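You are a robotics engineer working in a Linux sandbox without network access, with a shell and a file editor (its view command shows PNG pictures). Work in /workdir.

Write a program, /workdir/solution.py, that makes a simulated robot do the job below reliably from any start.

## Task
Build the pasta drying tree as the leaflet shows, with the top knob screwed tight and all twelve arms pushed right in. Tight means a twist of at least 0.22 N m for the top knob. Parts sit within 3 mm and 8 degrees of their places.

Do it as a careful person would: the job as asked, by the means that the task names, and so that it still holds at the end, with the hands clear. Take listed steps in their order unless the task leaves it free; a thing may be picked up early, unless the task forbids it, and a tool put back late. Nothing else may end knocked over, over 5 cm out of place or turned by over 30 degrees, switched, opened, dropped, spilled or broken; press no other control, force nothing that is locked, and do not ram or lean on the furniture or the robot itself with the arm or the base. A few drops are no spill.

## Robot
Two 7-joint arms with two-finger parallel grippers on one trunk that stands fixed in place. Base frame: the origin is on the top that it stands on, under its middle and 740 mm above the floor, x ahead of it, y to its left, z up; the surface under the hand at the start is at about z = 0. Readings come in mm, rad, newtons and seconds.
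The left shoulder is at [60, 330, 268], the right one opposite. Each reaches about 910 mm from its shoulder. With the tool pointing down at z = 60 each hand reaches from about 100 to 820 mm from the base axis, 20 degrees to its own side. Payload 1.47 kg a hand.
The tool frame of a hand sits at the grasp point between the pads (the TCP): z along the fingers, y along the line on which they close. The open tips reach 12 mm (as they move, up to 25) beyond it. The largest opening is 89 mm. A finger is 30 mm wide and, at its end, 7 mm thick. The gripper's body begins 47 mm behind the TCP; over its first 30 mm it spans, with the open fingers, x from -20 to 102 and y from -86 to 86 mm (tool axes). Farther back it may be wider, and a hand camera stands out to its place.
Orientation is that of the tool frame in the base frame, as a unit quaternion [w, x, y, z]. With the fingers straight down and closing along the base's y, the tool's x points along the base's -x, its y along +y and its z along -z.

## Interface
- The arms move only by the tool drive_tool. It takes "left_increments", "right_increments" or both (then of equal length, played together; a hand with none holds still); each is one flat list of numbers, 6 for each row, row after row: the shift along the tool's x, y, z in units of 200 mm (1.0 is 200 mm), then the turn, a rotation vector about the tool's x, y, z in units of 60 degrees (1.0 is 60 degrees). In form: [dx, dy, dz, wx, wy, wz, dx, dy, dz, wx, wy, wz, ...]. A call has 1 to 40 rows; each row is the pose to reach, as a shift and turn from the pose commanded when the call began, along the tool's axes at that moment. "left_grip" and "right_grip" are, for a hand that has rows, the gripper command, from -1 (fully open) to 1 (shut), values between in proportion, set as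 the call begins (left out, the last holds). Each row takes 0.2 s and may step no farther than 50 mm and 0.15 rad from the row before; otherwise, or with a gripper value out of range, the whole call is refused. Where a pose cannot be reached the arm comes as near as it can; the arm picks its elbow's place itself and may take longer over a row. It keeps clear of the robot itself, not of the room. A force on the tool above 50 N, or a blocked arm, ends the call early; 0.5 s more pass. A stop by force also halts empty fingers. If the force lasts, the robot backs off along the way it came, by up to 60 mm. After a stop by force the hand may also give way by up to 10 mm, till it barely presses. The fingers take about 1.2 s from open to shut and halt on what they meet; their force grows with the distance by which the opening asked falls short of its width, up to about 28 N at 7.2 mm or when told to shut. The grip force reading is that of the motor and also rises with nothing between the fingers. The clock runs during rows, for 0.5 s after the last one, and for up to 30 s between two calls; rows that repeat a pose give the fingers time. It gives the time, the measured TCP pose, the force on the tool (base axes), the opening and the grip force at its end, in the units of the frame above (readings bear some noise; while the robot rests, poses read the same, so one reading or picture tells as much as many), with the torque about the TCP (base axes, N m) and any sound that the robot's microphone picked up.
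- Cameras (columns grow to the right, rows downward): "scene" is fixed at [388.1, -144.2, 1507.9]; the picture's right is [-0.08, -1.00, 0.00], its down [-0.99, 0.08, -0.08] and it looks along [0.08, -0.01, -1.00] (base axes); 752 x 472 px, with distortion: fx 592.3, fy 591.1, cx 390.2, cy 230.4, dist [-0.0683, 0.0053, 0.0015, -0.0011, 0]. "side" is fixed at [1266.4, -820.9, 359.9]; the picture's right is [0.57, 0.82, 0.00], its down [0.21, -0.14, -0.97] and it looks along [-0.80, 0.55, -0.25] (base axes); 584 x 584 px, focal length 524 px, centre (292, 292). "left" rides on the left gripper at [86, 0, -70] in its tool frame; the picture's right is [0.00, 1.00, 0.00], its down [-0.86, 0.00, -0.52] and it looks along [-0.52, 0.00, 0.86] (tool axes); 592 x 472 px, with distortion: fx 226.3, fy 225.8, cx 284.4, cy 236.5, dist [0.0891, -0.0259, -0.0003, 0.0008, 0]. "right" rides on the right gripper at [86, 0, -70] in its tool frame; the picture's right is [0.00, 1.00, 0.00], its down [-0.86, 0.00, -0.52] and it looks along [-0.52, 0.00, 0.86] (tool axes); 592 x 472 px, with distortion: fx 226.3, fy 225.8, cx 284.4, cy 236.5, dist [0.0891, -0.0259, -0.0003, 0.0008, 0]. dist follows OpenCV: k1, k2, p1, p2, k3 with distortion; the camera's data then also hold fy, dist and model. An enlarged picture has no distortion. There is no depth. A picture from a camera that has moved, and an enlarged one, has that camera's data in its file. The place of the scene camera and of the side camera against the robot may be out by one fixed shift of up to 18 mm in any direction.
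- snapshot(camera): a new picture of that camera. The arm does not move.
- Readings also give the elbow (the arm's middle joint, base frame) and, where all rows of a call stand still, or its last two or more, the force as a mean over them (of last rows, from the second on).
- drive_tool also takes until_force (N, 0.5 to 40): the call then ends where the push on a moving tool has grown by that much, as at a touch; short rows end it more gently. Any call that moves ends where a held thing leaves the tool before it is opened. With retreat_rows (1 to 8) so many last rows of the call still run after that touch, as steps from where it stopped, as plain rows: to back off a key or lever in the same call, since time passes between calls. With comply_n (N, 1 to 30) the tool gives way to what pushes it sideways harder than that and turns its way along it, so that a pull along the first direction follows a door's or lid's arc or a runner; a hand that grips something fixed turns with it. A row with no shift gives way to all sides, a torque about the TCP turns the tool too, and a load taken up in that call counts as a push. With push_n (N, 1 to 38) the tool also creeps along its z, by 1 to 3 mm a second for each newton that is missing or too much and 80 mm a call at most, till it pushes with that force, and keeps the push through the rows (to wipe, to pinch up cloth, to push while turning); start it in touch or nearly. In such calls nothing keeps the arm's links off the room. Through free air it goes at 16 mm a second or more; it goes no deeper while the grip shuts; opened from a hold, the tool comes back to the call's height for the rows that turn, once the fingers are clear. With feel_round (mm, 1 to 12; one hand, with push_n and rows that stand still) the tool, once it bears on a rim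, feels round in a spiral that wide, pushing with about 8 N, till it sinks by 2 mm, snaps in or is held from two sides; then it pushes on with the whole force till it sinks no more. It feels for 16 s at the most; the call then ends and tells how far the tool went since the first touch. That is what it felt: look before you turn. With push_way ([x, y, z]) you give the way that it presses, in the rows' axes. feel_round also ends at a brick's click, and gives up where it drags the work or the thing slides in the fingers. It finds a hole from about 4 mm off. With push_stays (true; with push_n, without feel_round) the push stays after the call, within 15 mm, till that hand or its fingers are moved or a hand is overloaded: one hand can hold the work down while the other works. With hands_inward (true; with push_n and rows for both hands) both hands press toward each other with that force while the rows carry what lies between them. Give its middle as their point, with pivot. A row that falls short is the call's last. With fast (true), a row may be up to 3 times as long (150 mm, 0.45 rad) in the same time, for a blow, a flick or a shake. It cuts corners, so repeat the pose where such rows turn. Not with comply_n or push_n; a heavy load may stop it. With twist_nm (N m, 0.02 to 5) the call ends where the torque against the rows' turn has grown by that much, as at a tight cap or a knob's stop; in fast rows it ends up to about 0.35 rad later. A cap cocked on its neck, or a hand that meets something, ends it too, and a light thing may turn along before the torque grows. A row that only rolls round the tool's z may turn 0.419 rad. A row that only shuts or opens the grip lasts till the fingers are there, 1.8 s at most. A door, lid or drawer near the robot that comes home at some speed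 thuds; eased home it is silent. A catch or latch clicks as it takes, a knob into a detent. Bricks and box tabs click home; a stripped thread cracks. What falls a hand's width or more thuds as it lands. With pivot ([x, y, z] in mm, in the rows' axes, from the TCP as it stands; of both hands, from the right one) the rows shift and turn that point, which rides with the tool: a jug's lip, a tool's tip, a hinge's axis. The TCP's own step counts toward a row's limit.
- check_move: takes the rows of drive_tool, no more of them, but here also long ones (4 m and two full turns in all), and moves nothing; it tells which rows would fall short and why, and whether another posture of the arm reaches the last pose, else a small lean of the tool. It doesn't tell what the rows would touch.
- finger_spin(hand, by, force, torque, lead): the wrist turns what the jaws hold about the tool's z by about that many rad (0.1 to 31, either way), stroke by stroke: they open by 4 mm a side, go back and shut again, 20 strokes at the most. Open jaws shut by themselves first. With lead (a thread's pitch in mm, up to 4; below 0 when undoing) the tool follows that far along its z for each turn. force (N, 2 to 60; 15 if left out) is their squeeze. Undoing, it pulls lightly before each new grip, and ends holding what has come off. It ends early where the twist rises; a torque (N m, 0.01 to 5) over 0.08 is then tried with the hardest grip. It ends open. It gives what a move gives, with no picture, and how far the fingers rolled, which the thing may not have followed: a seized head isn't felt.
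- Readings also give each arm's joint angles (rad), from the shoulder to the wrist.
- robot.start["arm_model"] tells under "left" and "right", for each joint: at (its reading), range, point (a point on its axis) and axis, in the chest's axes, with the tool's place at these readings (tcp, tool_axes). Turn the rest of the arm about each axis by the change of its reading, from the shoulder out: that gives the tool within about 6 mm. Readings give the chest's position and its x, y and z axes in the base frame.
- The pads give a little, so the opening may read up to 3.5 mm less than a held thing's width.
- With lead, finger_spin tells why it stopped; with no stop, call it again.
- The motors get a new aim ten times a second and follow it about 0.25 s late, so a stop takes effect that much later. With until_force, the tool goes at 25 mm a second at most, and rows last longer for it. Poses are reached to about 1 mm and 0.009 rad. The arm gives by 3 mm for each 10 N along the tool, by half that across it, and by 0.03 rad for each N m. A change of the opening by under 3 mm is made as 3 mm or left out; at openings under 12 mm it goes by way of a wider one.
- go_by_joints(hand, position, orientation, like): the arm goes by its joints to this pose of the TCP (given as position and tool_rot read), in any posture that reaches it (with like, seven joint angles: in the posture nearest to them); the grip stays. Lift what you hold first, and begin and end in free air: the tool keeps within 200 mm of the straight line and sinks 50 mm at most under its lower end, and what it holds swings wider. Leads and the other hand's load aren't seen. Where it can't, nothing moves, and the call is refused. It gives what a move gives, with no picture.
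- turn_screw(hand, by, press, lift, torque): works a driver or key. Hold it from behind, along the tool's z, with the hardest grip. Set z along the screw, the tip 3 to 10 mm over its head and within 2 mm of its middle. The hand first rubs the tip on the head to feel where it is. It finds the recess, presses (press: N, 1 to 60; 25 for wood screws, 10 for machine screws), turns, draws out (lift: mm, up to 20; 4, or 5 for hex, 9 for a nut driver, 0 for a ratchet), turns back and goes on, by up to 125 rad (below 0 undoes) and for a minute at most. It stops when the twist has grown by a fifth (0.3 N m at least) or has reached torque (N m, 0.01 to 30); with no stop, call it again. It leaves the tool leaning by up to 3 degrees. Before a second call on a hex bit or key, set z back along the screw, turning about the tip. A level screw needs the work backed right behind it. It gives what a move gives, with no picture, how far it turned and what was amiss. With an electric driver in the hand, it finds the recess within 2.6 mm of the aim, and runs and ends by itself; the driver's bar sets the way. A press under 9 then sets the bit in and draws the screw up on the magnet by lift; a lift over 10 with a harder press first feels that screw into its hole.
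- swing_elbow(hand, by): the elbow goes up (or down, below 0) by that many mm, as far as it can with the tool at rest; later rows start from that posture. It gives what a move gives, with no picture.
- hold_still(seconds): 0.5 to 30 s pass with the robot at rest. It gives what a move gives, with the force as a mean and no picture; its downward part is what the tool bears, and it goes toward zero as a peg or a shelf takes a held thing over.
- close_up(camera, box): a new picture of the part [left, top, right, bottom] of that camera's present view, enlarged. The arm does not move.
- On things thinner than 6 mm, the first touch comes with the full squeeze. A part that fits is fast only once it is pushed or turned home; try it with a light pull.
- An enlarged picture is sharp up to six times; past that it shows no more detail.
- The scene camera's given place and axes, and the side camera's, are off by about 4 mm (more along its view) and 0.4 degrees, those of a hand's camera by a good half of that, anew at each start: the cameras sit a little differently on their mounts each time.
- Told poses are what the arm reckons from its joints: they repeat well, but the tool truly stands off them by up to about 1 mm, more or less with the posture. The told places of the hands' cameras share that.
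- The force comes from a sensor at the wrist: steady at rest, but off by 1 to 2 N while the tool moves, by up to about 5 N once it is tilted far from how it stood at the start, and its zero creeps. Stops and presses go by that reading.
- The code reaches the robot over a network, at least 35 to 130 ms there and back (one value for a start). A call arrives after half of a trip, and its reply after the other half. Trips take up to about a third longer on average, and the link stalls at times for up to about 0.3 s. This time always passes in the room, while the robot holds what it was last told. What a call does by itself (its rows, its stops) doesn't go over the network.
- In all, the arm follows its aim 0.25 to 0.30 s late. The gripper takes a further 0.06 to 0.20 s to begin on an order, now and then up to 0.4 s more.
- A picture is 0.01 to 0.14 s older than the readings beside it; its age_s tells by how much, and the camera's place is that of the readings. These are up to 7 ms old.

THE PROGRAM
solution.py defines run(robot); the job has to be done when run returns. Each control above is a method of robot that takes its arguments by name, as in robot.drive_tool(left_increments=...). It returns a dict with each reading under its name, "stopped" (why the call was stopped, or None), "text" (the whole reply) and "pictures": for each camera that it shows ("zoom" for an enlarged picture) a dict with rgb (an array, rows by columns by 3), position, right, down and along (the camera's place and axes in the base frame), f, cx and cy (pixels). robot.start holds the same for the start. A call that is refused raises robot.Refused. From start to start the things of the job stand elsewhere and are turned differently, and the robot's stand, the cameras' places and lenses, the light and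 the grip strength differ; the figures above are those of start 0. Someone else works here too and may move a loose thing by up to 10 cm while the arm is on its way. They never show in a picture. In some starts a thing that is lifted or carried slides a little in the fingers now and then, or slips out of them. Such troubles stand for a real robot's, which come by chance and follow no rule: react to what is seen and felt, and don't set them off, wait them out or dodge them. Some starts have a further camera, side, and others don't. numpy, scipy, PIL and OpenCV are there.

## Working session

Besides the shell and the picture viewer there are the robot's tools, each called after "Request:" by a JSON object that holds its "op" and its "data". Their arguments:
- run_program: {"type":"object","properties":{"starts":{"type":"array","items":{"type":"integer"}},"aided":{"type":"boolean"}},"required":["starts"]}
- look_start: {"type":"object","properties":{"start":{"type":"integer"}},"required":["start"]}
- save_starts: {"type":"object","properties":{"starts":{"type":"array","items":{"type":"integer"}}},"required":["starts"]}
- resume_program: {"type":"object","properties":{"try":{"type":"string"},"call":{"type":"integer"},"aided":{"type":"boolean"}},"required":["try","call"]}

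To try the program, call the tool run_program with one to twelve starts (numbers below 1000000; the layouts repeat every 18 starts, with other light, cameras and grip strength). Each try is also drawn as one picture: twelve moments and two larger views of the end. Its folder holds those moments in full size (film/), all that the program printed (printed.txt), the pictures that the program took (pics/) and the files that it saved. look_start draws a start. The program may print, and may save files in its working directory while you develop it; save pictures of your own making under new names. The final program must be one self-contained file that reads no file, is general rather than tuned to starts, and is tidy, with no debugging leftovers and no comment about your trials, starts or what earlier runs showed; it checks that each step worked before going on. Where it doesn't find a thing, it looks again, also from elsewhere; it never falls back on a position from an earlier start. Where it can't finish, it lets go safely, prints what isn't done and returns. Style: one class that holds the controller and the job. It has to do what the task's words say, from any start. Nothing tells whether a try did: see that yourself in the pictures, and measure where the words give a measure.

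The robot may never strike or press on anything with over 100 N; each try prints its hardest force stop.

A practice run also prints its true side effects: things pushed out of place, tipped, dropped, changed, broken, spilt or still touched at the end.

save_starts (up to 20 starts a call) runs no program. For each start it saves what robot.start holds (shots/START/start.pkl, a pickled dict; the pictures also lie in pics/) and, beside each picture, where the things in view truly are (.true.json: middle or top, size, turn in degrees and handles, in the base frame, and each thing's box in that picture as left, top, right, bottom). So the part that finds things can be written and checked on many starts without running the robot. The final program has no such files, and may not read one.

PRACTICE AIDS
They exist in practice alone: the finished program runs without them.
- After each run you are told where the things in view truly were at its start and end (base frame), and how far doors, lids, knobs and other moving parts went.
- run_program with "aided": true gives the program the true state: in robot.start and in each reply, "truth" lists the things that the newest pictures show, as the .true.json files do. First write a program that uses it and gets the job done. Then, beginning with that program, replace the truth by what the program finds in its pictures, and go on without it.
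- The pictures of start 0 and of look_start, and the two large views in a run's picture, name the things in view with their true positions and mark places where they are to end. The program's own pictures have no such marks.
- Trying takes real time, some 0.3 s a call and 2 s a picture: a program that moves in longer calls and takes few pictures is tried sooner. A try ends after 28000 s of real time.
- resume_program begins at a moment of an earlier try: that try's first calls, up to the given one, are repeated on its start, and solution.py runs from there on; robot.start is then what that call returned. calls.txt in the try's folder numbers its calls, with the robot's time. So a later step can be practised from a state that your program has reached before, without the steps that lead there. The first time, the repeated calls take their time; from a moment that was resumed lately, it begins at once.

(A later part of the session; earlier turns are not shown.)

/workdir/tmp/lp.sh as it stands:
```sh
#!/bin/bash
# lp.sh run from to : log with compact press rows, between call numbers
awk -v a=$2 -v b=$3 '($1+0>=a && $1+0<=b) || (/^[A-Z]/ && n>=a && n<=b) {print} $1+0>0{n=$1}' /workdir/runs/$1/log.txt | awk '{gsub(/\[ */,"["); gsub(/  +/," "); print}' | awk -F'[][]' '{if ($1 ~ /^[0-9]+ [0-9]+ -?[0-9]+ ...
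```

```bash
cd /workdir; bash tmp/lp.sh 032_start95 1074 1135 170 | head -75
```

```text
1074 1474 face 8 0.81
1089 1494 hold left arm 0.81 0.83 [0.89 0.02 -0.31 -0.13 -0.67 0. ] tip [0.15 0.17 0.62] 
1090 1494 hold right arm 0.91 0.92 [0.34 0.07 -0.92 -0.43 -0.35 0. ] tip [-0.03 0.53 -0.44] 
1090 1494 locate left [0.47 0.72 -0.58] [0.29 -0.84 0.3 ] [0.84 0.67 0. 0.83 0.5 0.87 0.55 0.17 0.96 0.81]
1090 1494 locate right [0.08 1.6 0.01] [-0.09 0.25 0.36] [0.92 0.74 0.59 0.29 0.77 0. 0.66 0.8 0.64 0.91]
1090 1494 locate left [-0.04 -0.16 -0.22] [0.27 -0.3 -0.33] [0.88 0.81]
1090 1494 locate right [0.06 0. 0.05] [-0.08 0.06 -0.47] [0.93 0.91]
1093 1500 10  -1.2 -0.5 33.7 -0. 0.3 33.4 | 0. 0. 0. 0. 0. 0.
1094 1501 10  1. -0.4 32.5 -0.1 0.4 32.5 | -0.4 0.2 -0.1 0. -0.1 0. 
1095 1502 10  -1.2 0.7 30.5 -0.1 0.4 30.5 | -0.6 0.2 -0.2 0. 0. -0.1
1096 1503 10  1. -0.5 28.6 0.1 0.3 28.3 | -0.5 0.3 -0. -0.2 0. 0. 
1097 1504 10  0. 0.3 26.5 -0.1 0. 26.3 | -0.2 0.1 -0.2 -0.2 -0.3 -0.1
1097 1504 tap 0 0 ['left', 'right'] 58.0 52.8
1097 1504 18  0. 0.3 26.5 -0.1 0. 26.3 | -0.2 0.1 -0.2 -0.2 -0.3 -0.1
1098 1505 18  -0.7 0.8 24.2 0. 0. 24.4 | -0.2 0.4 0.2 -0.1 0. -0.2
1099 1506 18  -0.3 0.7 22. 0.3 -0. 22.1 | -0.3 1.6 0.3 -0.1 -0.2 -0. 
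1100 1507 18  -0.1 0.3 20.4 -0.1 -0.4 20.1 | -0.4 1.6 0.3 -0.2 -0.1 -0.3
1101 1508 18  -0.3 0.1 18.3 -0.2 -0.5 17.6 | -1.2 1.4 0.9 -1. 0.2 0.3
1101 1508 -3  -0.3 0.1 18.3 -0.2 -0.5 17.6 | -1.2 1.4 0.9 -1. 0.2 0.3
1102 1509 -3  0.3 -0.5 20.5 0.3 -0.3 19.8 | -0.7 0.3 -0.4 -0.7 -0.1 -0.4
1103 1510 -3  -0. -0.5 21.5 0.2 0. 20.4 | -0.3 0.3 -0.1 -0.2 -0.5 0. 
1104 1511 -3  -0.1 -0.4 23.7 -0.1 0.1 22.  | -0.2 0.2 -0.5 -0.2 0. -0.1
1105 1512 -3  -0.4 -0.3 24.5 -0.4 -0.1 24.1 | -0.4 0.5 -0.4 -0.3 -1.8 -0.9
1106 1513 -3  0.6 0. 26.5 -0.5 0.1 25.2 | -0.5 -0.3 -0.2 -0.1 0.1 -0. 
1107 1514 -3  0.4 0.1 27.6 -0.3 -0.2 27.  | -0.5 0.1 -0.2 -0.2 -0.1 -0.2
1108 1515 -3  0.4 -0. 29.4 0.4 -0.2 27.8 | -0.4 0.1 -0.1 -0.3 -0.1 -0.1
1109 1516 -3  -0.5 -0.4 30.9 -0.5 -0. 30.1 | -0.4 0.2 -0.2 -0.3 -0.2 0.1
1110 1517 -3  -0.7 -0.7 32.7 -0.2 -0.2 32.3 | -0.6 -0.1 -0.1 -0.2 -0.2 -0.2
1110 1517 entered ['left', 'right'] 35.92 [0.9 0.3]
1112 1519 10  0.8 0.3 32.8 1.7 0.6 32.  | 0. 0. 0. 0. 0. 0.
1113 1520 10  0.8 0.3 32.8 -0.3 0.5 32.1 | 0. -0.1 0. -0. 0. 0.1
1114 1522 10  -0.7 -0.2 30.3 -0.5 -0.5 30.1 | 0.1 -0.3 -0.1 0. -0.1 0.2
1115 1522 10  0.1 -0.3 28.8 -0.2 -0.5 28.9 | -0.4 0.1 2.9 -0.6 0.2 3. 
1116 1524 10  0.6 -0.3 28.5 -0.3 -0.4 29.3 | -0.9 0.1 8.3 -0.5 -1.3 7.8
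1117 1524 10  0.7 -0.1 28.1 -0.6 -0. 29.9 | -0.6 0.4 11. -0.7 -2.5 10.3
1117 1524 tap 0 2.3 ['left', 'right'] 41.0 58.0
1117 1524 0  0.7 -0.1 28.1 -0.6 -0. 29.9 | -0.6 0.4 11. -0.7 -2.5 10.3
1118 1526 0  -0.7 -0.4 29.4 1.3 0.2 28.7 | -0.1 -1.2 2.4 -0.4 -0.6 2.7
1119 1526 0  0.2 1.2 30.1 0.1 0.5 29.9 | -0.1 -0.1 -0. -0.1 0.1 0.1
1121 1529 10  -0.7 0.6 32.7 0.2 0.6 31.8 | 0. 0. 0. 0. 0. 0.
1122 1530 10  -0.7 -0.1 30.4 0. 0.4 30.4 | 0.2 0. -0. 0. -0.2 0. 
1123 1531 10  0.2 -0.1 28.9 0. -0.4 28.9 | -0.2 -0.1 1.9 0.2 -0.4 1.7
1124 1532 10  0.7 -0.2 28.7 -0.4 -0.1 28.8 | -0.5 0.7 6.7 -0.1 -0.2 6.4
1125 1533 10  0.8 -0.2 28.2 -0.5 -0.2 29.4 | -0.4 1.4 11.1 -0.1 0. 10.5
1125 1533 tap 0 -2.3 ['left', 'right'] 41.0 57.62
1125 1533 0  0.8 -0.2 28.2 -0.5 -0.2 29.4 | -0.4 1.4 11.1 -0.1 0. 10.5
1126 1534 0  -0.1 -0.2 29.3 0.8 -0.3 28.4 | -0.1 -0.5 3.7 -0.2 0.5 3.7
1127 1535 0  -0.3 -0. 30.1 0.3 -0.2 29.4 | -0. 0.1 0.1 -0.1 0.1 -0.3
1129 1537 10  -0. -0.1 33. -0.7 0.1 32.7 | 0. 0. 0. 0. 0. 0.
1130 1538 10  -0.1 -0. 31.1 -0.4 -0.1 30.8 | -0.2 -0.2 -0.3 0. 0. 0. 
1131 1539 10  -0.2 -0. 28.8 -0.4 -0.2 28.7 | -0.2 -0.2 -0.1 -0.1 0. 0.2
1132 1540 10  0.2 -0.2 28.6 -0.4 -0.1 28.9 | -0.7 0.6 4.1 -0.3 -0.8 4. 
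1133 1541 10  0.1 0.1 27.6 -0. -0.2 29.6 | -0.8 1.4 9.5 -0.8 -0.1 8.3
1134 1542 10  0.3 -0.2 28. 0.1 -0.4 29.1 | -1.1 1.7 10.6 -1. 0.1 10.1
1134 1542 tap 2 1.2 ['left', 'right'] 41.0 57.08
1134 1542 0  0.3 -0.2 28. 0.1 -0.4 29.1 | -1.1 1.7 10.6 -1. 0.1 10.1
1135 1543 0  -0.2 -0.4 28.7 0.8 -0.3 28.9 | -0.7 0.2 3.2 -1.1 -0.1 3.4
```

```bash
cd /workdir; bash tmp/lp.sh 032_start104 1149 1200 170 | head -45; echo ....; bash tmp/lp.sh 032_start104 1342 1530 170 | cut -c1-150 | head -110
```

```text
1149 1600 face 2 1.03
1159 1616 hold left arm 0.77 0.8 [-0.03 -0.05 -0.16 -0.04 -0.65 0. ] tip [-0.73 -0. 0.75] 
1160 1616 hold right arm 0.82 0.86 [0.11 0.05 -0.82 -0.09 -0.91 0. ] tip [-0.86 0.15 0.44] 
1160 1616 locate left [-0.74 0.73 0.09] [-0.43 -0.51 1.95] [0.91 0.36 0. 0.29 0.4 0.38 0.12 0.35 0.92 0.49 0.92 0.77]
1160 1616 locate right [0.75 -0.47 0.47] [-0.25 -0.46 1.08] [0.9 0.25 0.71 0. 0.56 0.91 0.29 0.44 0.8 0.6 0.06 0.82]
1160 1616 locate left [-0.2 -0.04 -0.11] [-0.28 0.19 -0.04] [0.94 0.77]
1160 1616 locate right [0.02 0.22 0.15] [0.28 -0.1 0.63] [0.99 0.82]
1163 1621 10  -0.8 -1.1 33.7 0.1 0.4 33.2 | 0. 0. 0. 0. 0. 0.
1164 1622 10  -0.6 -0.3 31.6 0.4 0.4 31.  | 0.1 -0.1 -0.1 0.1 0.1 -0.1
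1165 1623 10  0.8 0.7 29.6 -0.1 -0. 28.9 | 0. -0.1 -0.1 0.2 0.1 -0.2
1166 1624 10  0. 0.6 27.5 -0.1 0.3 26.7 | 0. 0.1 0. 0.3 0.8 0.6
1167 1625 10  -0.2 0.4 25.6 0.6 0.3 25.3 | 0.3 1.7 2.4 0.5 1.4 2.5
1167 1625 tap 0 0 ['left', 'right'] 58.0 50.96
1167 1625 18  -0.2 0.4 25.6 0.6 0.3 25.3 | 0.3 1.7 2.4 0.5 1.4 2.5
1168 1626 18  0.1 0.4 22.7 -0.1 -0.7 21.7 | 0.5 1.9 0.6 0.9 0.2 -0.1
1169 1627 18  0.6 0.2 20.8 -0.9 -0.8 20.  | 0.8 1.3 2.1 1.3 0.2 0.5
1170 1628 18  0. 0.1 21.2 -0.4 0. 18.4 | 0.7 1.8 2.5 0.9 -1.9 1.3
1171 1629 18  -0.3 -0. 20.7 -0.6 0.3 16.1 | 0.4 1.1 3.1 0.2 -0.3 1.9
1171 1629 -3  -0.3 -0. 20.7 -0.6 0.3 16.1 | 0.4 1.1 3.1 0.2 -0.3 1.9
1172 1630 -3  -0.5 -0.6 22.9 0.3 0.5 18.3 | 0.1 0.1 -0.1 0.1 0.1 -0.1
1173 1631 -3  0.1 -0.9 24.7 0. 0.3 19.8 | 0.1 -0.2 -0.3 -0. -0.1 -0.3
1174 1633 -3  0.2 -1.2 25.7 0.2 0.6 21.  | -0.5 -1.9 -0.6 0.1 0.2 -0.1
1175 1634 -3  -0.3 -0.2 26.9 0.9 0.2 23.  | 0.4 -2.8 -2.1 0.1 1.6 -0.8
1176 1635 -3  0.3 0.1 27.7 0.5 -0.8 24.3 | 0.3 -1.5 -0.8 0.3 0.3 -0.1
1177 1636 -3  0.9 0.3 28.7 -0.5 -0.1 25.2 | -0.1 -2. -0.9 0.1 0. -0.3
1178 1637 -3  -0.3 0.5 29.5 -0.8 -0.1 27.4 | 0.4 -0.5 -0.8 0.1 0.3 -0.3
1179 1638 -3  -0.1 0.9 31.4 0.1 0.3 28.4 | 0. 0. -0.1 0.4 0. -0.2
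1180 1639 -3  0.6 -0.5 32.4 0.7 -0.1 30.4 | -0.1 0.1 -0.3 0.1 0. -0.2
1180 1639 entered ['left', 'right'] 36.8 [3.11 1.91]
1182 1641 10  -0.3 0.5 33.6 -1.4 -0.2 32.4 | 0. 0. 0. 0. 0. 0.
1183 1642 10  -0.4 0.5 33.6 0.8 0.6 32.7 | -0.1 -0.2 -0.1 0. 0.1 0. 
1184 1643 10  -0.4 0.2 30.9 -0.1 -0.4 30.4 | -0. 0.1 0.3 -0.1 0.2 0.1
1185 1644 10  0. -0.5 28.9 -0.3 0.3 28.5 | -0.1 -0.5 1.1 0.1 -0.5 0.9
1186 1645 10  0.1 -0.9 27.2 0.4 -0.1 26.1 | -0. -2.1 0.7 0.1 0.4 0.8
1187 1646 10  0.7 -0.6 26.4 -1.1 -0.3 26.  | -0.4 -1.6 4.7 -0.3 0. 4.5
1188 1647 10  1.1 -0.2 25.8 -0.6 0. 26.7 | -0.7 0. 10.3 -0.5 -0.7 9.8
1188 1647 tap 0 2.3 ['left', 'right'] 41.0 52.49
1188 1647 0  1.1 -0.2 25.8 -0.6 0. 26.7 | -0.7 0. 10.3 -0.5 -0.7 9.8
1189 1648 0  -0.5 -0.1 26.7 0.6 0.4 25.5 | 0.3 -2.1 0.7 -0.1 -0.1 1.1
1190 1649 0  -0.5 0.3 26.8 0.5 0.1 25.4 | 0.6 -2.5 0.6 0.2 0.2 0.9
1192 1652 10  -0.3 3.1 31.8 -0.1 -0.1 32.9 | 0. 0. 0. 0. 0. 0.
1193 1653 10  0.3 3.2 31.6 -0. -0.1 32.8 | -0.2 2.8 0.6 -0.2 0.2 -0.1
1194 1654 10  0.5 1.5 31.6 -0. -0.1 32.8 | -0.2 3.1 0.6 -0.2 0. -0.1
1195 1655 10  0.5 1.4 29.9 -0.2 -0.2 29.8 | -0. 3.3 2.3 -0.1 0.1 0.3
1196 1656 10  0.4 0.6 29.8 0. -0.3 27.8 | -0.1 3.2 2.1 -0.1 0. 0.3
....
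1342 1811 == push in 2 arms cpu 54 real 3167 mem 327
1342 1811 pair 2 -45 2.52
1342 1811 face 2 0.8
1346 1814 hold left arm 0.76 0.81 [0.58 -0.04 0.23 -0.08 -1.22 -0. ] tip [-0.75 0.04 1.92] 
1347 1814 hold right arm 0.82 0.84 [0.41 0.01 -0.41 -0.02 -0.73 0. ] tip [-0.38 0.03 0.6 ] 
1347 1814 locate left [-1.06 0.7 -0.24] [-0.45 0.54 -0.67] [0.92 0.47 0. 0.41 0.15 0.33 0.13 0.87 0.26 0.95 0.58 0.76]
1347 1814 locate right [0.54 -0.45 0.41] [-0.03 -0.76 -1.5 ] [0.9 0.1 0.76 0. 0.46 0.87 0.15 0.46 0.91 0.5 0.08 0.82]
1347 1814 locate left [0.07 0.07 0.16] [-0.25 0.24 -0.08] [0.95 0.76]
1347 1814 locate right [-0.06 0.22 0.32] [0.23 -0.21 0.59] [0.97 0.82]
1350 1820 10  -0.3 0.6 32.8 -0.1 -0.1 33.8 | 0. 0. 0. 0. 0. 0.
1351 1820 10  -0.4 -0.5 30.9 0.1 -0.3 31.4 | 0. 0.3 0. -0.2 -0.1 -0.1
1352 1822 10  0.4 -0.1 28.6 0.2 0.5 29.5 | 0.2 0.2 0.3 0.1 -0.1 -0.2
1353 1822 10  -0.5 -0.3 26.5 0.1 0.8 27.1 | 0.4 0.3 0.8 -0.1 -0.3 0.1
1354 1824 10  0.2 0.5 24.7 0.1 -0.2 25.2 | -0.1 -0.3 0.6 0.1 -0.1 0.2
1354 1824 tap 0 0 ['left', 'right'] 58.0 49.91
1354 1824 18  0.2 0.5 24.7 0.1 -0.2 25.2 | -0.1 -0.3 0.6 0.1 -0.1 0.2
1355 1824 18  -0. 1.1 23.2 -0.1 -0.4 23.2 | 0.8 0.7 2.4 1.1 0. 0.5
1356 1826 18  -0.8 -0.4 23.4 -0.3 -0.2 21.  | -0.4 0.9 1.4 0. 0. 0. 
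1357 1827 18  -0.7 -0.8 24.6 0.1 -0.2 19.7 | -0.5 0.3 3.4 -0.4 -0.9 3.1
1358 1828 18  0.2 -0.7 24.2 -0.5 -0.2 19.6 | -1.6 1.3 7.9 -0.9 -1.4 6.7
1359 1829 18  0.7 -0.9 24.4 -1. 0.4 19.3 | -1.5 1.4 12.6 -1. -1.7 11.4
1360 1830 18  1. -1. 24.3 -0.9 0.3 19.4 | -1.9 2.8 17.5 -1.3 -0.3 15.8
1361 1831 18  0.5 -1.1 24.6 -0.3 0.3 19.2 | -1.9 1.7 18.4 -1.8 -0.3 17.2
1361 1831 -3  0.5 -1.1 24.6 -0.3 0.3 19.2 | -1.9 1.7 18.4 -1.8 -0.3 17.2
1362 1832 -3  -0.6 -1.3 25.3 0.4 0.2 18.3 | -0.7 -0.4 9.7 -0.5 -0.3 8.9
1363 1833 -3  -0.4 3.2 25.7 0.9 -0.1 17.6 | -0.2 -0.3 0.9 0.2 0.1 0.9
1364 1834 -3  0.6 1.4 28.2 0.9 0.3 19.5 | -0.2 0.4 0.5 -0.1 2.6 0.7
1365 1835 -3  -0.6 1.2 29.6 0.3 -0.1 21.2 | -0.3 0.4 0.1 0.2 -0.1 -0.4
1366 1836 -3  -0.7 0.2 30.9 0.7 -0.2 22.4 | -0.1 0.3 0.1 0.3 -0.2 -0.1
1367 1837 -3  0.5 0.2 33.2 0.1 -0.3 24.5 | 0.1 0.5 -0.1 0.3 0.2 -0.2
1368 1838 -3  0. -0.1 34.5 -0.3 -0.5 25.9 | -0.1 0.2 0.2 0.2 0. -0.2
1369 1839 -3  -0.2 -0.3 36.6 -0.5 -0.1 27.5 | 0.1 0.6 -0. 0.3 0. -0.3
1370 1840 -3  -0.5 -0.6 37.9 0.6 0.3 28.2 | 0.1 0.6 -0.2 0.4 -0.1 -0. 
1370 1840 entered ['left', 'right'] 43.75 [18.42 17.15]
1372 1842 10  0.3 -0.1 33.7 -0.3 0.1 33.8 | 0. 0. 0. 0. 0. 0.
1373 1843 10  -0.4 0.5 30.9 0.3 -0. 31.8 | -0.1 0.1 0. -0.1 0.3 0.4
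1374 1844 10  0.3 0.4 29.5 -0.6 -0.2 29.5 | -0.1 -0.2 0. -0.1 0.3 0.6
1375 1845 10  0.3 -0.3 27.1 -0.2 0.7 27.8 | -0.1 -0.1 0.1 0.1 0.4 0.6
1376 1846 10  0.5 -0.5 25.7 -0.6 0.5 27.1 | 0.1 0.3 3.3 0.1 1.4 3.8
1377 1847 10  1. -0.5 25.1 -1. 0.2 27.9 | -0.5 0.3 8.1 -0.4 0.2 8.5
1378 1848 10  0.9 -0.3 25.1 -0.6 0.2 27.8 | -0.9 0.4 11.4 -0.6 0.1 11.5
1378 1848 tap 0 2.3 ['left', 'right'] 44.55 52.94
1378 1848 0  0.9 -0.3 25.1 -0.6 0.2 27.8 | -0.9 0.4 11.4 -0.6 0.1 11.5
1379 1849 0  -1.2 -0.3 25.2 1.9 -1.2 26.6 | 0.3 -2. -0.2 -0.1 0.3 0.4
1381 1851 10  0.2 3.7 32.2 0.2 -0.2 33.4 | 0. 0. 0. 0. 0. 0.
1382 1852 10  -0.1 1.4 32. -0.8 0.7 33.1 | -0.1 0.7 0.9 -0.1 0.3 0.3
1383 1853 10  0.2 0.9 31.8 0.3 0.6 32.4 | -0.1 0.5 1. -0.2 0.2 0.2
1384 1854 10  0.4 -0.1 31. -0.4 -0.2 30.3 | -0.4 0.6 2. -0.1 0.1 0.3
1385 1855 10  0.2 -0.3 30.9 -0.2 -0.6 28.2 | -0.3 0.2 2.1 -0.3 0.2 0.4
1386 1856 10  -0.1 -0.5 30.6 -0.4 0.5 25.9 | -0.1 0.2 2. -0.4 0.3 0.4
1387 1857 10  -0.2 -0.6 30.7 0.1 0.2 26.1 | -0. 0. 1.8 -0.1 0.2 0.6
1388 1858 10  0.3 -0.9 31.7 0.3 0.2 26.1 | -0. -1.1 1.8 -0.1 0.3 0.5
1389 1859 10  0.3 -0.7 31.5 0.3 -0.8 25.8 | -0.2 -0.7 2.2 0. 0.2 0.6
1390 1860 10  -0.3 -0.6 31.7 -0.7 0.8 23.4 | -0.1 -2. 2.7 -0.1 0.5 1.3
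1391 1861 10  -0.5 -0.3 30.9 0.7 0.4 22.5 | 0.1 -2.1 4.2 0.2 0.7 3.1
1392 1862 10  0.7 0.1 30.9 -0.6 0.1 22.3 | -0.5 -1.6 8.4 0.6 1.4 7.5
1393 1863 10  0.3 0. 31.3 -0.7 0.2 22.  | -0.4 -1.2 11.2 -0.3 0.1 10.6
1393 1863 tap 0 -2.3 ['left', 'right'] 44.55 53.26
1393 1863 0  0.3 0. 31.3 -0.7 0.2 22.  | -0.4 -1.2 11.2 -0.3 0.1 10.6
1394 1864 0  -0.8 0.1 31.9 0.3 -0.5 21.5 | 0.7 -2.7 2. -0.2 1.2 2.1
1395 1865 0  -0.3 0.4 32.2 0.3 -1.1 22.3 | 0.1 -1.9 -0.1 -0.2 0.5 0.2
1397 1868 10  -1.8 -4.3 33.8 -0.4 0.8 32.8 | 0. 0. 0. 0. 0. 0.
1398 1869 10  -1.3 -3.2 33.6 -0.5 0.6 32.8 | -0.3 -0.9 -0.6 0.1 0. -0.1
1399 1870 10  -0.3 -1.7 33.4 0.8 -0.6 32.2 | -0.5 -0.7 -0.3 0.2 -0.2 0.1
1400 1871 10  0.9 1.1 30.9 -0.6 -0.8 30.4 | -0.8 -1.5 1.5 0.3 -0.2 0.1
1401 1872 10  1.4 3.1 31.3 -0.4 0.2 28.6 | -0.6 0.4 2.5 0.2 -0.1 0.2
1402 1873 10  0.2 3.3 31.5 0.2 1. 26.2 | -0.1 2.8 3.5 0.3 0. 0.3
1403 1874 10  0.8 1.6 32.4 0.3 -0.7 24.2 | -0.1 4.4 3.5 0.1 -0.1 0.9
1404 1875 10  1.1 1. 33.4 -0.1 -0.3 23.  | -0.1 5.2 7.3 0.7 -0.9 4.4
1405 1876 10  -0.6 -0.4 31.3 0.5 0.1 20.7 | 0.5 4. 4.7 0.6 -0.5 3.7
1406 1877 10  -0.6 -1. 29.5 -0.2 0.6 16.5 | -0.4 3. 2.6 -0.7 -0.5 0.2
1407 1878 10  -0.7 -1.4 30.4 -0.3 0.4 15.  | -1.3 1.4 2.4 -0.8 0. 0.7
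1408 1879 10  -0.6 -1.7 30.4 -0. -0.2 12.9 | -0.4 -0.2 2.7 -0.4 1. 1.1
1409 1880 10  -0.1 -0.6 29.1 -0.2 -0.5 11.  | -0.8 -0.4 3. -0.7 0.2 0.6
1410 1881 10  -0.1 -0.1 30.2 -0.1 -0.1 8.7 | -1.7 0.2 3.6 -1.3 -0.7 2.1
1410 1881 tap 2 1.2 ['left', 'right'] 44.55 38.94
1410 1881 18  -0.1 -0.1 30.2 -0.1 -0.1 8.7 | -1.7 0.2 3.6 -1.3 -0.7 2.1
1411 1882 18  0.3 0. 30. -0.1 -0. 7.9 | -1.4 0.6 5.6 -1.8 -0.7 4.4
1411 1882 -3  0.3 0. 30. -0.1 -0. 7.9 | -1.4 0.6 5.6 -1.8 -0.7 4.4
1412 1883 -3  -0.8 0.7 30.7 0.9 0.3 7.1 | -0.6 -0.9 -3.5 -0.8 1.1 -3.1
1412 1883 entered [] 37.9 [5.61 4.35]
1412 1883 30  -0.8 0.7 30.7 0.9 0.3 7.1 | -0.6 -0.9 -3.5 -0.8 1.1 -3.1
1413 1884 30  0.4 0.9 29.8 0.1 0.3 8.4 | -1. 0.1 -0.3 -0.5 -0.1 -2.3
1414 1885 30  0.7 1. 29.6 -0.2 0.1 9.6 | -0.2 2.4 3.3 -0.1 -0.2 0.6
1415 1886 30  0.3 0.5 30.6 0.1 0.3 7.4 | -0.1 2.6 3.4 0.2 0. 1.7
1416 1887 30  0.8 -0.4 30.1 -0.5 0.4 6.7 | -0.5 2.9 6. -0.5 0.8 4.4
1417 1888 30  1.2 -0.7 30.1 -0.8 0.4 6.7 | -0. 2.6 9.7 0. 0.2 8.6
1418 1889 30  0.8 -0.6 30.1 -0.6 0.4 6.6 | -0.2 2.8 13.4 -0.1 0. 12. 
1419 1890 30  1. -0.8 30. -0.5 0.2 6.7 | -0.8 3. 18.1 -0.1 0.3 17. 
1420 1891 30  1.3 -0.7 30.2 -0.9 0.1 6.3 | -1.2 3.4 21.7 -0.3 1.5 21.1
1421 1892 30  1.1 -1.2 30.1 -0.4 0.3 6.5 | -0.7 4.2 26.3 -0.5 0. 25.3
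1422 1893 30  0.8 -1.5 29.9 0.2 0.3 6.2 | -1.2 4.9 29.4 -0.8 1.2 28.2
1423 1894 30  0.4 -1. 28.3 0.4 -0.5 3.  | -1.1 3.7 27. -1.2 0.6 24.6
1424 1895 30  0.9 -1.2 28.5 -0.5 0.4 2.4 | -0.6 2.8 28.6 -0.2 -0.4 27. 
1425 1896 30  0.7 -1. 28.2 -0.1 0.9 0.9 | -0.9 2.9 30. -1.3 0.8 27.8
1426 1897 30  0.5 -1.2 28.4 0. 0.3 -0.4 | -0.3 1.2 28.1 0.7 1.2 27.3
1427 1898 30  0.3 -1.1 28.1 -0.3 0. -2.  | -0.1 2. 29.8 0.1 1. 28.6
1428 1899 30  0.1 -1.1 27.8 0.4 -0.1 -2.6 | -0.3 1. 29.4 0. 1.1 28.6
1429 1900 30  -0.2 -1. 27.8 0.4 -0. -3.3 | -0.4 0.9 29.6 -0. 1. 28.5
1430 1901 30  -0. -0.9 26.8 0.2 -0.1 -3.9 | 0.1 0.6 29.8 0. 0.8 28.3
1430 1901 0  -0. -0.9 26.8 0.2 -0.1 -3.9 | 0.1 0.6 29.8 0. 0.8 28.3
1431 1902 0  -1.4 -1.1 28.3 0.8 -0.1 -5.2 | 1.1 -2.1 21.2 0.6 2.2 21.6
1432 1903 0  -2. -0.6 28.4 1.6 0.2 -5.3 | 1.2 -4.3 10.9 0.9 3.1 11.9
1433 1904 0  -2.7 3.2 28.2 1.2 1.2 -5.2 | 1.9 -7.2 5.5 2. 4.3 5.8
1434 1905 0  -2.7 5.8 28.2 0.1 0.4 -5.2 | 0.6 -4.7 -0.1 1.2 3.1 -0.5
1441 1911 locate left [-3.14 -3.73 0.08] [-0.2 0.86 0.97] [0.84 0.57 0.2 0.45 0.25 0.26 0.58 0.89 0.34 0.83 0.53]
1441 1911 inspect left [21.48 0.62 -0.73] [0.81 0.79 0.93 0.73]
1441 1911 locate right [-1.55 -5.05 -0.28] [-0.08 -0.84 0.71] [0.89 0.05 0.7 0.1 0.38 0.74 0.41 0.34 0.76 0.88 0.92]
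1441 1911 inspect right [13.63 1.61 -0.13] [0.82 0.82 0.86 0.76]
1444 1916 4  0.1 -1.1 4. -0.2 -0.4 4.5 | 0. 0. 0. 0. 0. 0.
```

```bash
cd /workdir; for r in 032_start95 032_start102 032_start104; do echo == $r; grep -E "Could not push|take (left|right) arm|measure arm|put_away| face | entered" $r/log.txt 2>/dev/null; grep -E "Could not push|measure arm|put_away| face |thud" runs/$r/log.txt | cut -c1-75 | head -48 | awk '{printf "%s\n",$0}' | sed 's/measure arm//; s/  */ /g' | paste -sd'|' | cut -c1-3000; done
```

```text
== 032_start95
304 518 [155.92 -50.36 6. ] [46.75 0. ] [0.59, 0.84] (0.88|308 523 [326.75 201.19 6. ] [157.22 0. ] [0.01, 0.86] (0.|312 528 [156.25 -50.35 6. ] [46.44 0. ] [0.53, 0.92] (0.94|317 537 put_away left left arm [ 40. -150. 6.]|328 553 [237.1 47.25 22. ] [134.98 0. ] [0.96, 0.56] (0.|333 560 [237.43 46.69 22. ] [135.08 0. ] [0.88, 0.56] (0.|344 576 [ 657.4 -425.17 22. ] [135.1 0. ] [0.98, 0.53] (0|350 586 face 3 1.99|520 778 [262.79 72.43 22. ] [134.93 0. ] [0.95, 0.59] (0.|526 786 [263.12 72.57 22. ] [135.15 0. ] [0.8, 0.72] (0.8|535 800 [ 682.87 -399.36 22. ] [135. 0.] [0.89, 0.65] (0.9|540 809 face 5 1.86|547 821 ! go_by_joints heard: thud | stopped (right hand): the held thing|Could not push in 10 arms: the arm is not in the right hand as it should be|558 835 [ 708.08 -374.09 22. ] [134.84 0. ] [0.99, 0.57] |563 844 face 5 1.43|769 1074 [289.01 97.7 21.42] [135.08 -0.31] [0.76, 0.53, 0.|774 1081 [289.22 97.25 22. ] [135.17 0. ] [0.84, 0.58] (0|786 1100 [ 733.01 -348.07 22. ] [134.76 0. ] [0.86, 0.66]|791 1109 face 7 1.85|878 1208 [315.28 123.31 22. ] [135.07 0. ] [0.98, 0.58] (0|884 1216 [315.19 123.59 22. ] [135.19 0. ] [0.88, 0.61] (0|896 1234 [ 759.13 -322.21 22. ] [134.58 0. ] [0.84, 0.67]|901 1243 face 6 1.38|999 1363 [326.43 201.04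 6. ] [156.95 0. ] [0.23, 0.85] (0|1009 1378 put_away left left arm [170. 170. 6.]|1024 1397 [172.14 175.82 6. ] [-124.04 0. ] [0.08, 0.95]|1030 1407 put_away left left arm [315.19 123.59 22. ]|1044 1427 [315.46 124.9 22. ] [-44.65 0. ] [0.89, 0.57] (|1054 1442 [ 604.82 -299.36 6. ] [43.21 0. ] [0.64, 0.98] |1059 1451 put_away right right arm [ 657.4 -425.17 22. ]|1069 1465 [ 657.75 -424.99 22. ] [135.3 0. ] [0.91, 0.59] |1074 1474 face 8 0.81|Could not push in 4 arms: an arm did not go into its hole|1266 1682 face 8 0.45|Could not push in 4 arms: an arm did not go into its hole|1482 1914 put_away left left arm [315.46 124.9 22. ]|1497 1933 put_away right right arm [ 657.75 -424.99 22. ]|1509 1951 [315.47 125.15 22. ] [135.48 0. ] [0.75, 0.61] (|1518 1963 [ 656. -427. 22.] [134.88 0. ] [0.92, 0.55] (0.9|1523 1972 face 8 0.61|Could not push in 4 arms: an arm did not go into its hole|1886 2358 face 8 0.38|Could not push in 4 arms: an arm did not go into its hole|2069 2553 put_away left left arm [315.47 125.15 22. ]|2084 2573 put_away right right arm [ 656. -427. 22.]|2097 2591 [315.28 125.47 22. ] [135.6 0. ] [0.84, 0.55] (0.|2106 2604 [ 657.07 -427.03 22. ] [134.65 0. ] [0.92, 0.55
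== 032_start102
322 541 [207.14 17.08 22. ] [134.48 0. ] [0.98, 0.54] (0.|333 558 [ 655.82 -472.69 22. ] [134.44 0. ] [0.97, 0.57] |338 567 face 1 1.82|435 685 [259.82 68.27 22. ] [134.42 0. ] [0.93, 0.59] (0.|447 702 [ 680.26 -447.7 22. ] [134.42 0. ] [0.94, 0.64] |452 712 face 3 1.79|558 838 [233.83 42.87 22. ] [134.46 0. ] [0.89, 0.58] (0.|562 842 [233.78 43.25 22. ] [134.45 0. ] [0.98, 0.52] (0.|573 860 [ 757.91 -371.23 22. ] [134.36 0. ] [0.95, 0.55] |578 869 face 5 1.94|671 983 [181.88 -7.56 22. ] [134.41 0. ] [0.9, 0.55] (0.9|676 989 [182.21 -7.44 22. ] [134.63 0. ] [0.91, 0.67] (0.|689 1008 [ 706.16 -421.25 22. ] [134.04 0. ] [0.94, 0.56]|694 1017 face 6 0.97|833 1182 [156.06 -32.58 22. ] [134.48 0. ] [0.95, 0.59] (0|838 1191 put_away left left arm [207.14 17.08 22. ]|849 1207 [208.98 16.82 22. ] [134.45 0. ] [0.93, 0.55] (0|862 1227 [ 732.25 -395.47 22. ] [133.91 0. ] [0.84, 0.57]|867 1237 face 8 0.9|967 1367 [-130.3 239.24 0.12] [45.56 0.85] [-0.1, -0.02, |Could not push in 2 arms: the arm is not where it was|980 1389 [130.15 -58.89 22. ] [134.46 0. ] [0.95, 0.55] (0|985 1398 put_away left left arm [182.21 -7.44 22. ]|1003 1428 [182.65 -8.43 22. ] [134.29 0. ] [0.91, 0.59] (|1014 1446 [ 805.05 -261.4 6. ] [130.62 0. ] [0.06, 0.87|1017 1449 [ 805.07 -261.7 6. ] [130.53 0. ] [0.55, 0.82|1023 1459 put_away right right arm [380. 30. 6.]|1033 1473 [377.33 28.22 6. ] [125.6 0. ] [0.17, 0.83] (0.|1039 1483 put_away right right arm [208.98 16.82 22. ]|1061 1524 [209.7 16.24 22. ] [134.88 0. ] [0.94, 0.62] (|1066 1533 face 10 0.93
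== 032_start104
180 272 put_away left right knob [310. -30. 15.15]|267 456 [382.42 108.75 6. ] [101.57 0. ] [0.07, 0.98] (0.|271 462 [304.7 132.02 22. ] [115.33 0. ] [0.97, 0.59] (0.|279 473 [304.81 131.45 22. ] [115.29 0. ] [0.95, 0.53] (0.|290 488 [ 595.26 -419.03 6. ] [123.61 0. ] [0.17, 0.76] |295 497 put_away right right arm [304.81 131.45 22. ]|307 518 [ 666.47 -453.97 22. ] [129.9 0. ] [0.85, 0.74] (0|312 526 face 1 2.14|Could not push in 12 arms: the arm is not in the right hand as it should be|329 552 [ 693.67 -431.2 20.41] [129.91 0.56] [0.77, 0.66, |335 561 face 1 1.62|431 675 [305.08 131.03 22. ] [116.64 0. ] [0.92, 0.73] (0.|443 693 [ 721.14 -407.91 20.68] [129.93 0.52] [0.74, 0.65, |448 702 face 3 2.21|549 823 [382.32 109.64 6. ] [101.56 0. ] [0.54, 0.93] (0.|562 843 put_away left left arm [300. -50. 6.]|574 860 [273.12 113.97 22. ] [116.23 0. ] [0.92, 0.59] (0.|582 871 [272.72 114.74 22. ] [116.21 0. ] [0.91, 0.51] (0.|596 893 [298.52 -48.18 6. ] [31.39 0. ] [0.18, 0.93] (0.95|602 903 put_away right right arm [272.72 114.74 22. ]|614 921 [ 748.93 -385.07 20.78] [129.76 -0.01] [0.78, 0.7, 0|619 930 face 5 2.18|718 1048 [273.72 113.41 22. ] [-63.62 0. ] [0.84, 0.62] (0|730 1066 [ 777.12 -362.5 20.29] [129.63 0.46] [0.76, 0.76,|735 1075 face 6 1.45|973 1353 [241.05 98.65 22. ] [116.1 0. ] [0.95, 0.5] (1.0,|979 1360 [240.64 99.31 22. ] [116.22 0. ] [0.95, 0.57] (0|991 1379 [149.46 -13.68 6.07] [139.16 -1.09] [0.18, 0.82, 0.|997 1389 put_away right right arm [240.64 99.31 22. ]|1007 1402 [207.72 84.42 20.15] [115.87 0.37] [0.81, 0.67, 0|1013 1410 [207.35 85.28 22. ] [115.95 0. ] [0.8, 0.68] (0|1018 1419 face 4 1.61|1115 1544 [240.14 98.36 22. ] [116.47 0. ] [0.9, 0.78] (0|1126 1560 [ 589.07 -587.89 6. ] [147.14 0. ] [0.69, 0.93|1131 1569 put_away right right arm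 [207.35 85.28 22. ]|1144 1591 [206.26 86.71 22. ] [-64.11 0. ] [0.84, 0.8] (0|1149 1600 face 2 1.03|Could not push in 2 arms: an arm did not go into its hole|1342 1811 face 2 0.8|Could not push in 2 arms: two arms are not right in|1508 1981 face 2 0.82
```

```bash
cd /workdir; cat tmp/ed.py; cat dev/mock.py; cat tmp/cks.sh
```

```text
def sub(f,a,b):
    f='/workdir/src/'+f.replace('.py','')+'.py'; s=open(f).read(); assert s.count(a)==1,(f,s.count(a),a); open(f,'w').write(s.replace(a,b))
def method(f,name,new):
    """replaces a def (method or function) by new text"""
    import re
    f='/workdir/src/'+f.replace('.py','')+'.py'; s=open(f).read()
    m=re.search(r'^( *)def '+name+r'\(',s,re.M); assert m,name
    e=re.compile(r'\n\n+(?='+(' {0,%d}'%len(m[1]))+r'\S)').search(s,m.end())
    end=e.start()+1 if e else len(s)
    new=new.strip('\n')
    if new: s=s[:m.start()]+new+'\n'+s[end:]
    else: s=s[:m.start()-1]+s[end:]
    open(f,'w').write(s)
"""mock.py ck... : plays the job kinematically from a checkpoint, to test the planning"""
import sys,io,contextlib,traceback; sys.path.insert(0,'/workdir/dev')
from dv import *
from types import SimpleNamespace as NS
def play(ck,verbose):
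    b0,G=builder(ck); g=G.fit.__globals__; Base=G.TreeBuilder; lines=[]; bad=[]
    g['fit']=lambda scene,sigma,search=True:(np.zeros(len(sigma)),np.ones(len(scene(np.zeros(len(sigma))))))
    g['looks_like']=lambda *a:True; g['in_sight']=lambda p,x:np.linalg.norm((x-p['eye'][:3,3])[...,:2],axis=-1)<400
    g['plain_cells']=lambda p,t:b.bare>=0
    g['find_parts']=lambda p,names,c,r:[(n,T,.9) for n,T in b.true if n in names and np.linalg.norm(G.middle(n,T)[:2]-c[:2])<330]
    class M(Base):
        n=0
        def log(s,*a): lines.append(' '.join(map(str,(s.n,)+tuple(round(float(v),1) if isinstance(v,(float,np.floating)) else v for v in a))))
        def draw(s,*a): pass
        def checkpoint(s,w): s.log('==',w)
        def setq(s,h,q):
            T=G.tool_pose(h,q); x,y,z,w=G.Rotation.from_matrix(T[:3,:3]).as_quat()
            s.now.update({h+'_joint angles':q,h+'_position':T[:3,3],h+'_tool_rot':[w,x,y,z],h+'_force':[0,0,0],h+'_torque':[0,0,0]})
        def call(s,name,**a):
            s.n+=1; assert name=='go_by_joints'; s.setq(a['hand'],np.array(a['like'])); return dict(stopped=None)
        def drive(s,rows,width=None,**o):
            s.n+=1; f=sys._getframe(1); ok=True
            while f.f_code.co_name in('move','go','rise','grip','lower','screw','tare','press','bear_down','<genexpr>'): f=f.f_back
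            who=f.f_code.co_name
            for h,P in rows.items():
                if width is not None: s.now[h+'_opening']=min(width,89) if width else G.GRIPS[f.f_locals['name']][0] if who=='take' else dict(turn_tree=58,screw_knob=35.5,aim_pair=12,steady_arm=12).get(who,0)
                for T in P:
                    Q,there=G.follow(h,s.joints(h)[None],T)
                    if not there[0] or G.joint_room(Q).min()<0: bad.append(f'{s.n} {who} {h} unreachable'); ok=False; break
                    s.setq(h,Q[0])
            for h in rows:
                gap=s.clearance(h,[s.joints(h)],s.standing()[6:],s.as_capsules(G.OTHER[h],s.joints(G.OTHER[h])),0,True)[0]
                if gap<-12:
                    c,r=s.balls(h,s.joints(h)); c=c[0]; k=len(G.ARM_BALLS)
                    parts=dict(other=G.capsule_gaps(c,s.as_capsules(G.OTHER[h],s.joints(G.OTHER[h])))-r,mast=G.capsule_gaps(c,G.MAST)-r,room=np.r_[[99]*5,(G.ndimage.map_coordinates(s.room,((c-G.MAP_CORNER)/10).T,order=1,mode='nearest')-r)[5:]])
                    if len(s.standing()[6:]): parts['tree']=(G.capsule_gaps(c,s.standing()[6:])-r)[:k]
                    w=min(parts,key=lambda n:parts[n][4:].min()); m=f'{who} {h} gap {parts[w][4:].min():.0f} {w} ball {4+parts[w][4:].argmin()}'; s.log('BAD',m)
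                    if parts[w][4:].min()<-3 and s.n>getattr(s,'last',0)+12: bad.append(f'{s.n} {m}'); s.last=s.n
            return ok
        def picture(s,h,points=None): return dict(eye=s.tool(h)@G.CAMERA,blockers=np.zeros((0,4)))
        def chart(s,h,end): s.move({h:end})
        def measure(s,h,part):
            s.forget(part); n=part[0]
            near=[T for m,T in s.true if m==n and np.linalg.norm((G.middle(n,T)-G.middle(*part[:2]))[:2])<25] or [part[1]]*(n=='foot')
            if not near: s.suspect(G.middle(*part[:2]),130); raise RuntimeError('not where it was')
            s.note(n,near[0],2.); return s.loose[-1]
        def take(s,h,part,aw):
            s.true=[t for t in s.true if t[1] is not part[1]]; Base.take(s,h,part,aw)
        def put_away(s,*a):
            Base.put_away(s,*a); s.true.append(s.loose[-1][:2]); s.moved+=1
        def face_pair(s,hole):
            Base.face_pair(s,hole); import os
            if os.environ.get('DROP') and len(s.arms) in (2,6,10) and len(s.arms) not in s.drops:
                s.drops.append(len(s.arms)); rng=s.random; h=G.HANDS[int(rng.random()<.5)]
                while True:
                    u=G.heading(rng.uniform(0,6.3)); c=s.tool(h)[:3,3]*(1,1,0)+np.r_[rng.normal(0,60,2),6]; T=G.level(c-75*u,u)
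                    if G.capsule_gaps(s.tree[None,:3,3],G.capsule('arm',T)[None])[0]>85: break
                s.true.append(('arm',T)); s.now[h+'_opening']=0; s.log('DROP',c,np.linalg.norm(c-s.tree[:3,3])); s.still_holds(h)
        def turn_tree(s,a): s.turns+=1; Base.turn_tree(s,a)
        def press(s,frames,holds,force,floor=0):
            if len(frames)==2 and force>0: s.move({h:frames[h]@G.shift(z=0 if force==4 else 11.5)@G.inv(holds[h]) for h in frames})
            return np.full(len(frames),11.5),np.full(len(frames),force)
        def start_thread(s,h): s.screw(h,s.free_roll(h,1)); s.log("rolls",s.free_roll(h,-1)); return True
        def screw_knob(s): s.tight=True; s.let_go(s.holder('knob'),up=60)
    b=M.__new__(M); b.__dict__.update({k:v for k,v in b0.__dict__.items() if k not in('log','draw')}); b.now=dict(b.now)
    b.drops=[]; b.robot=NS(Refused=KeyError); b.dead_ends=[]; b.passing={}; b.moved=b.turns=0; b.setbacks=0
    s=int(ck.split('start')[1].split('/')[0]); b.true=true_parts(g,s)
    for n,T,c in b.loose:
        if not any(m==n and np.linalg.norm((G.middle(n,T)-G.middle(n,S))[:2])<25 for m,S in b.true) and (n=='knob' or (n=='arm' and c>.8 and sum(m==n for m,_ in b.true)<12)): b.true.append((n,T))
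    for n,T in b.true:
        if n=="arm" and not any(m==n and np.linalg.norm((G.middle(n,T)-G.middle(n,S))[:2])<15 for m,S,c in b.loose) and sum(m==n for m,S,c in b.loose)<12: b.loose.append((n,T,.9))
    for i,(n,T) in enumerate(b.true):
        if n in('post','wand'):
            S=[S for m,S,c in b.loose if m==n]
            if S and S[0][:3,2]@T[:3,2]<0: b.true[i]=(n,T@G.shift(z=G.length(n))@G.turn(y=np.pi))
    g['print']=lambda *a: (lines.append(' '.join(a)),bad.append(' '.join(a)))
    t=time.process_time()
    try: b.build()
    except Exception: bad.append(traceback.format_exc()[-900:])
    open(f'/workdir/tmp/mock{s}.txt','w').write('\n'.join(lines)+'\n')
    print(s,'layout',s%18,'site',None if b.tree is None else b.tree[:2,3].round(),'calls',b.n,'moved',b.moved,'turns',b.turns,'noroute',sum('no route' in l for l in lines),'cpu',round(time.process_time()-t),'|','; '.join(bad[:8] if len(bad)<9 else bad[:7]+bad[-1:]),flush=True)
if __name__=='__main__':
    for ck in sys.argv[1:]: play(ck,0)
#!/bin/bash
# first checkpoint after the search in each run given
for r in "$@"; do n=$(grep -m1 "== stand the foot" $r/log.txt | cut -d' ' -f1); [ -n "$n" ] && printf "%s/ck%04d.pkl\n" $r $n; done
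```

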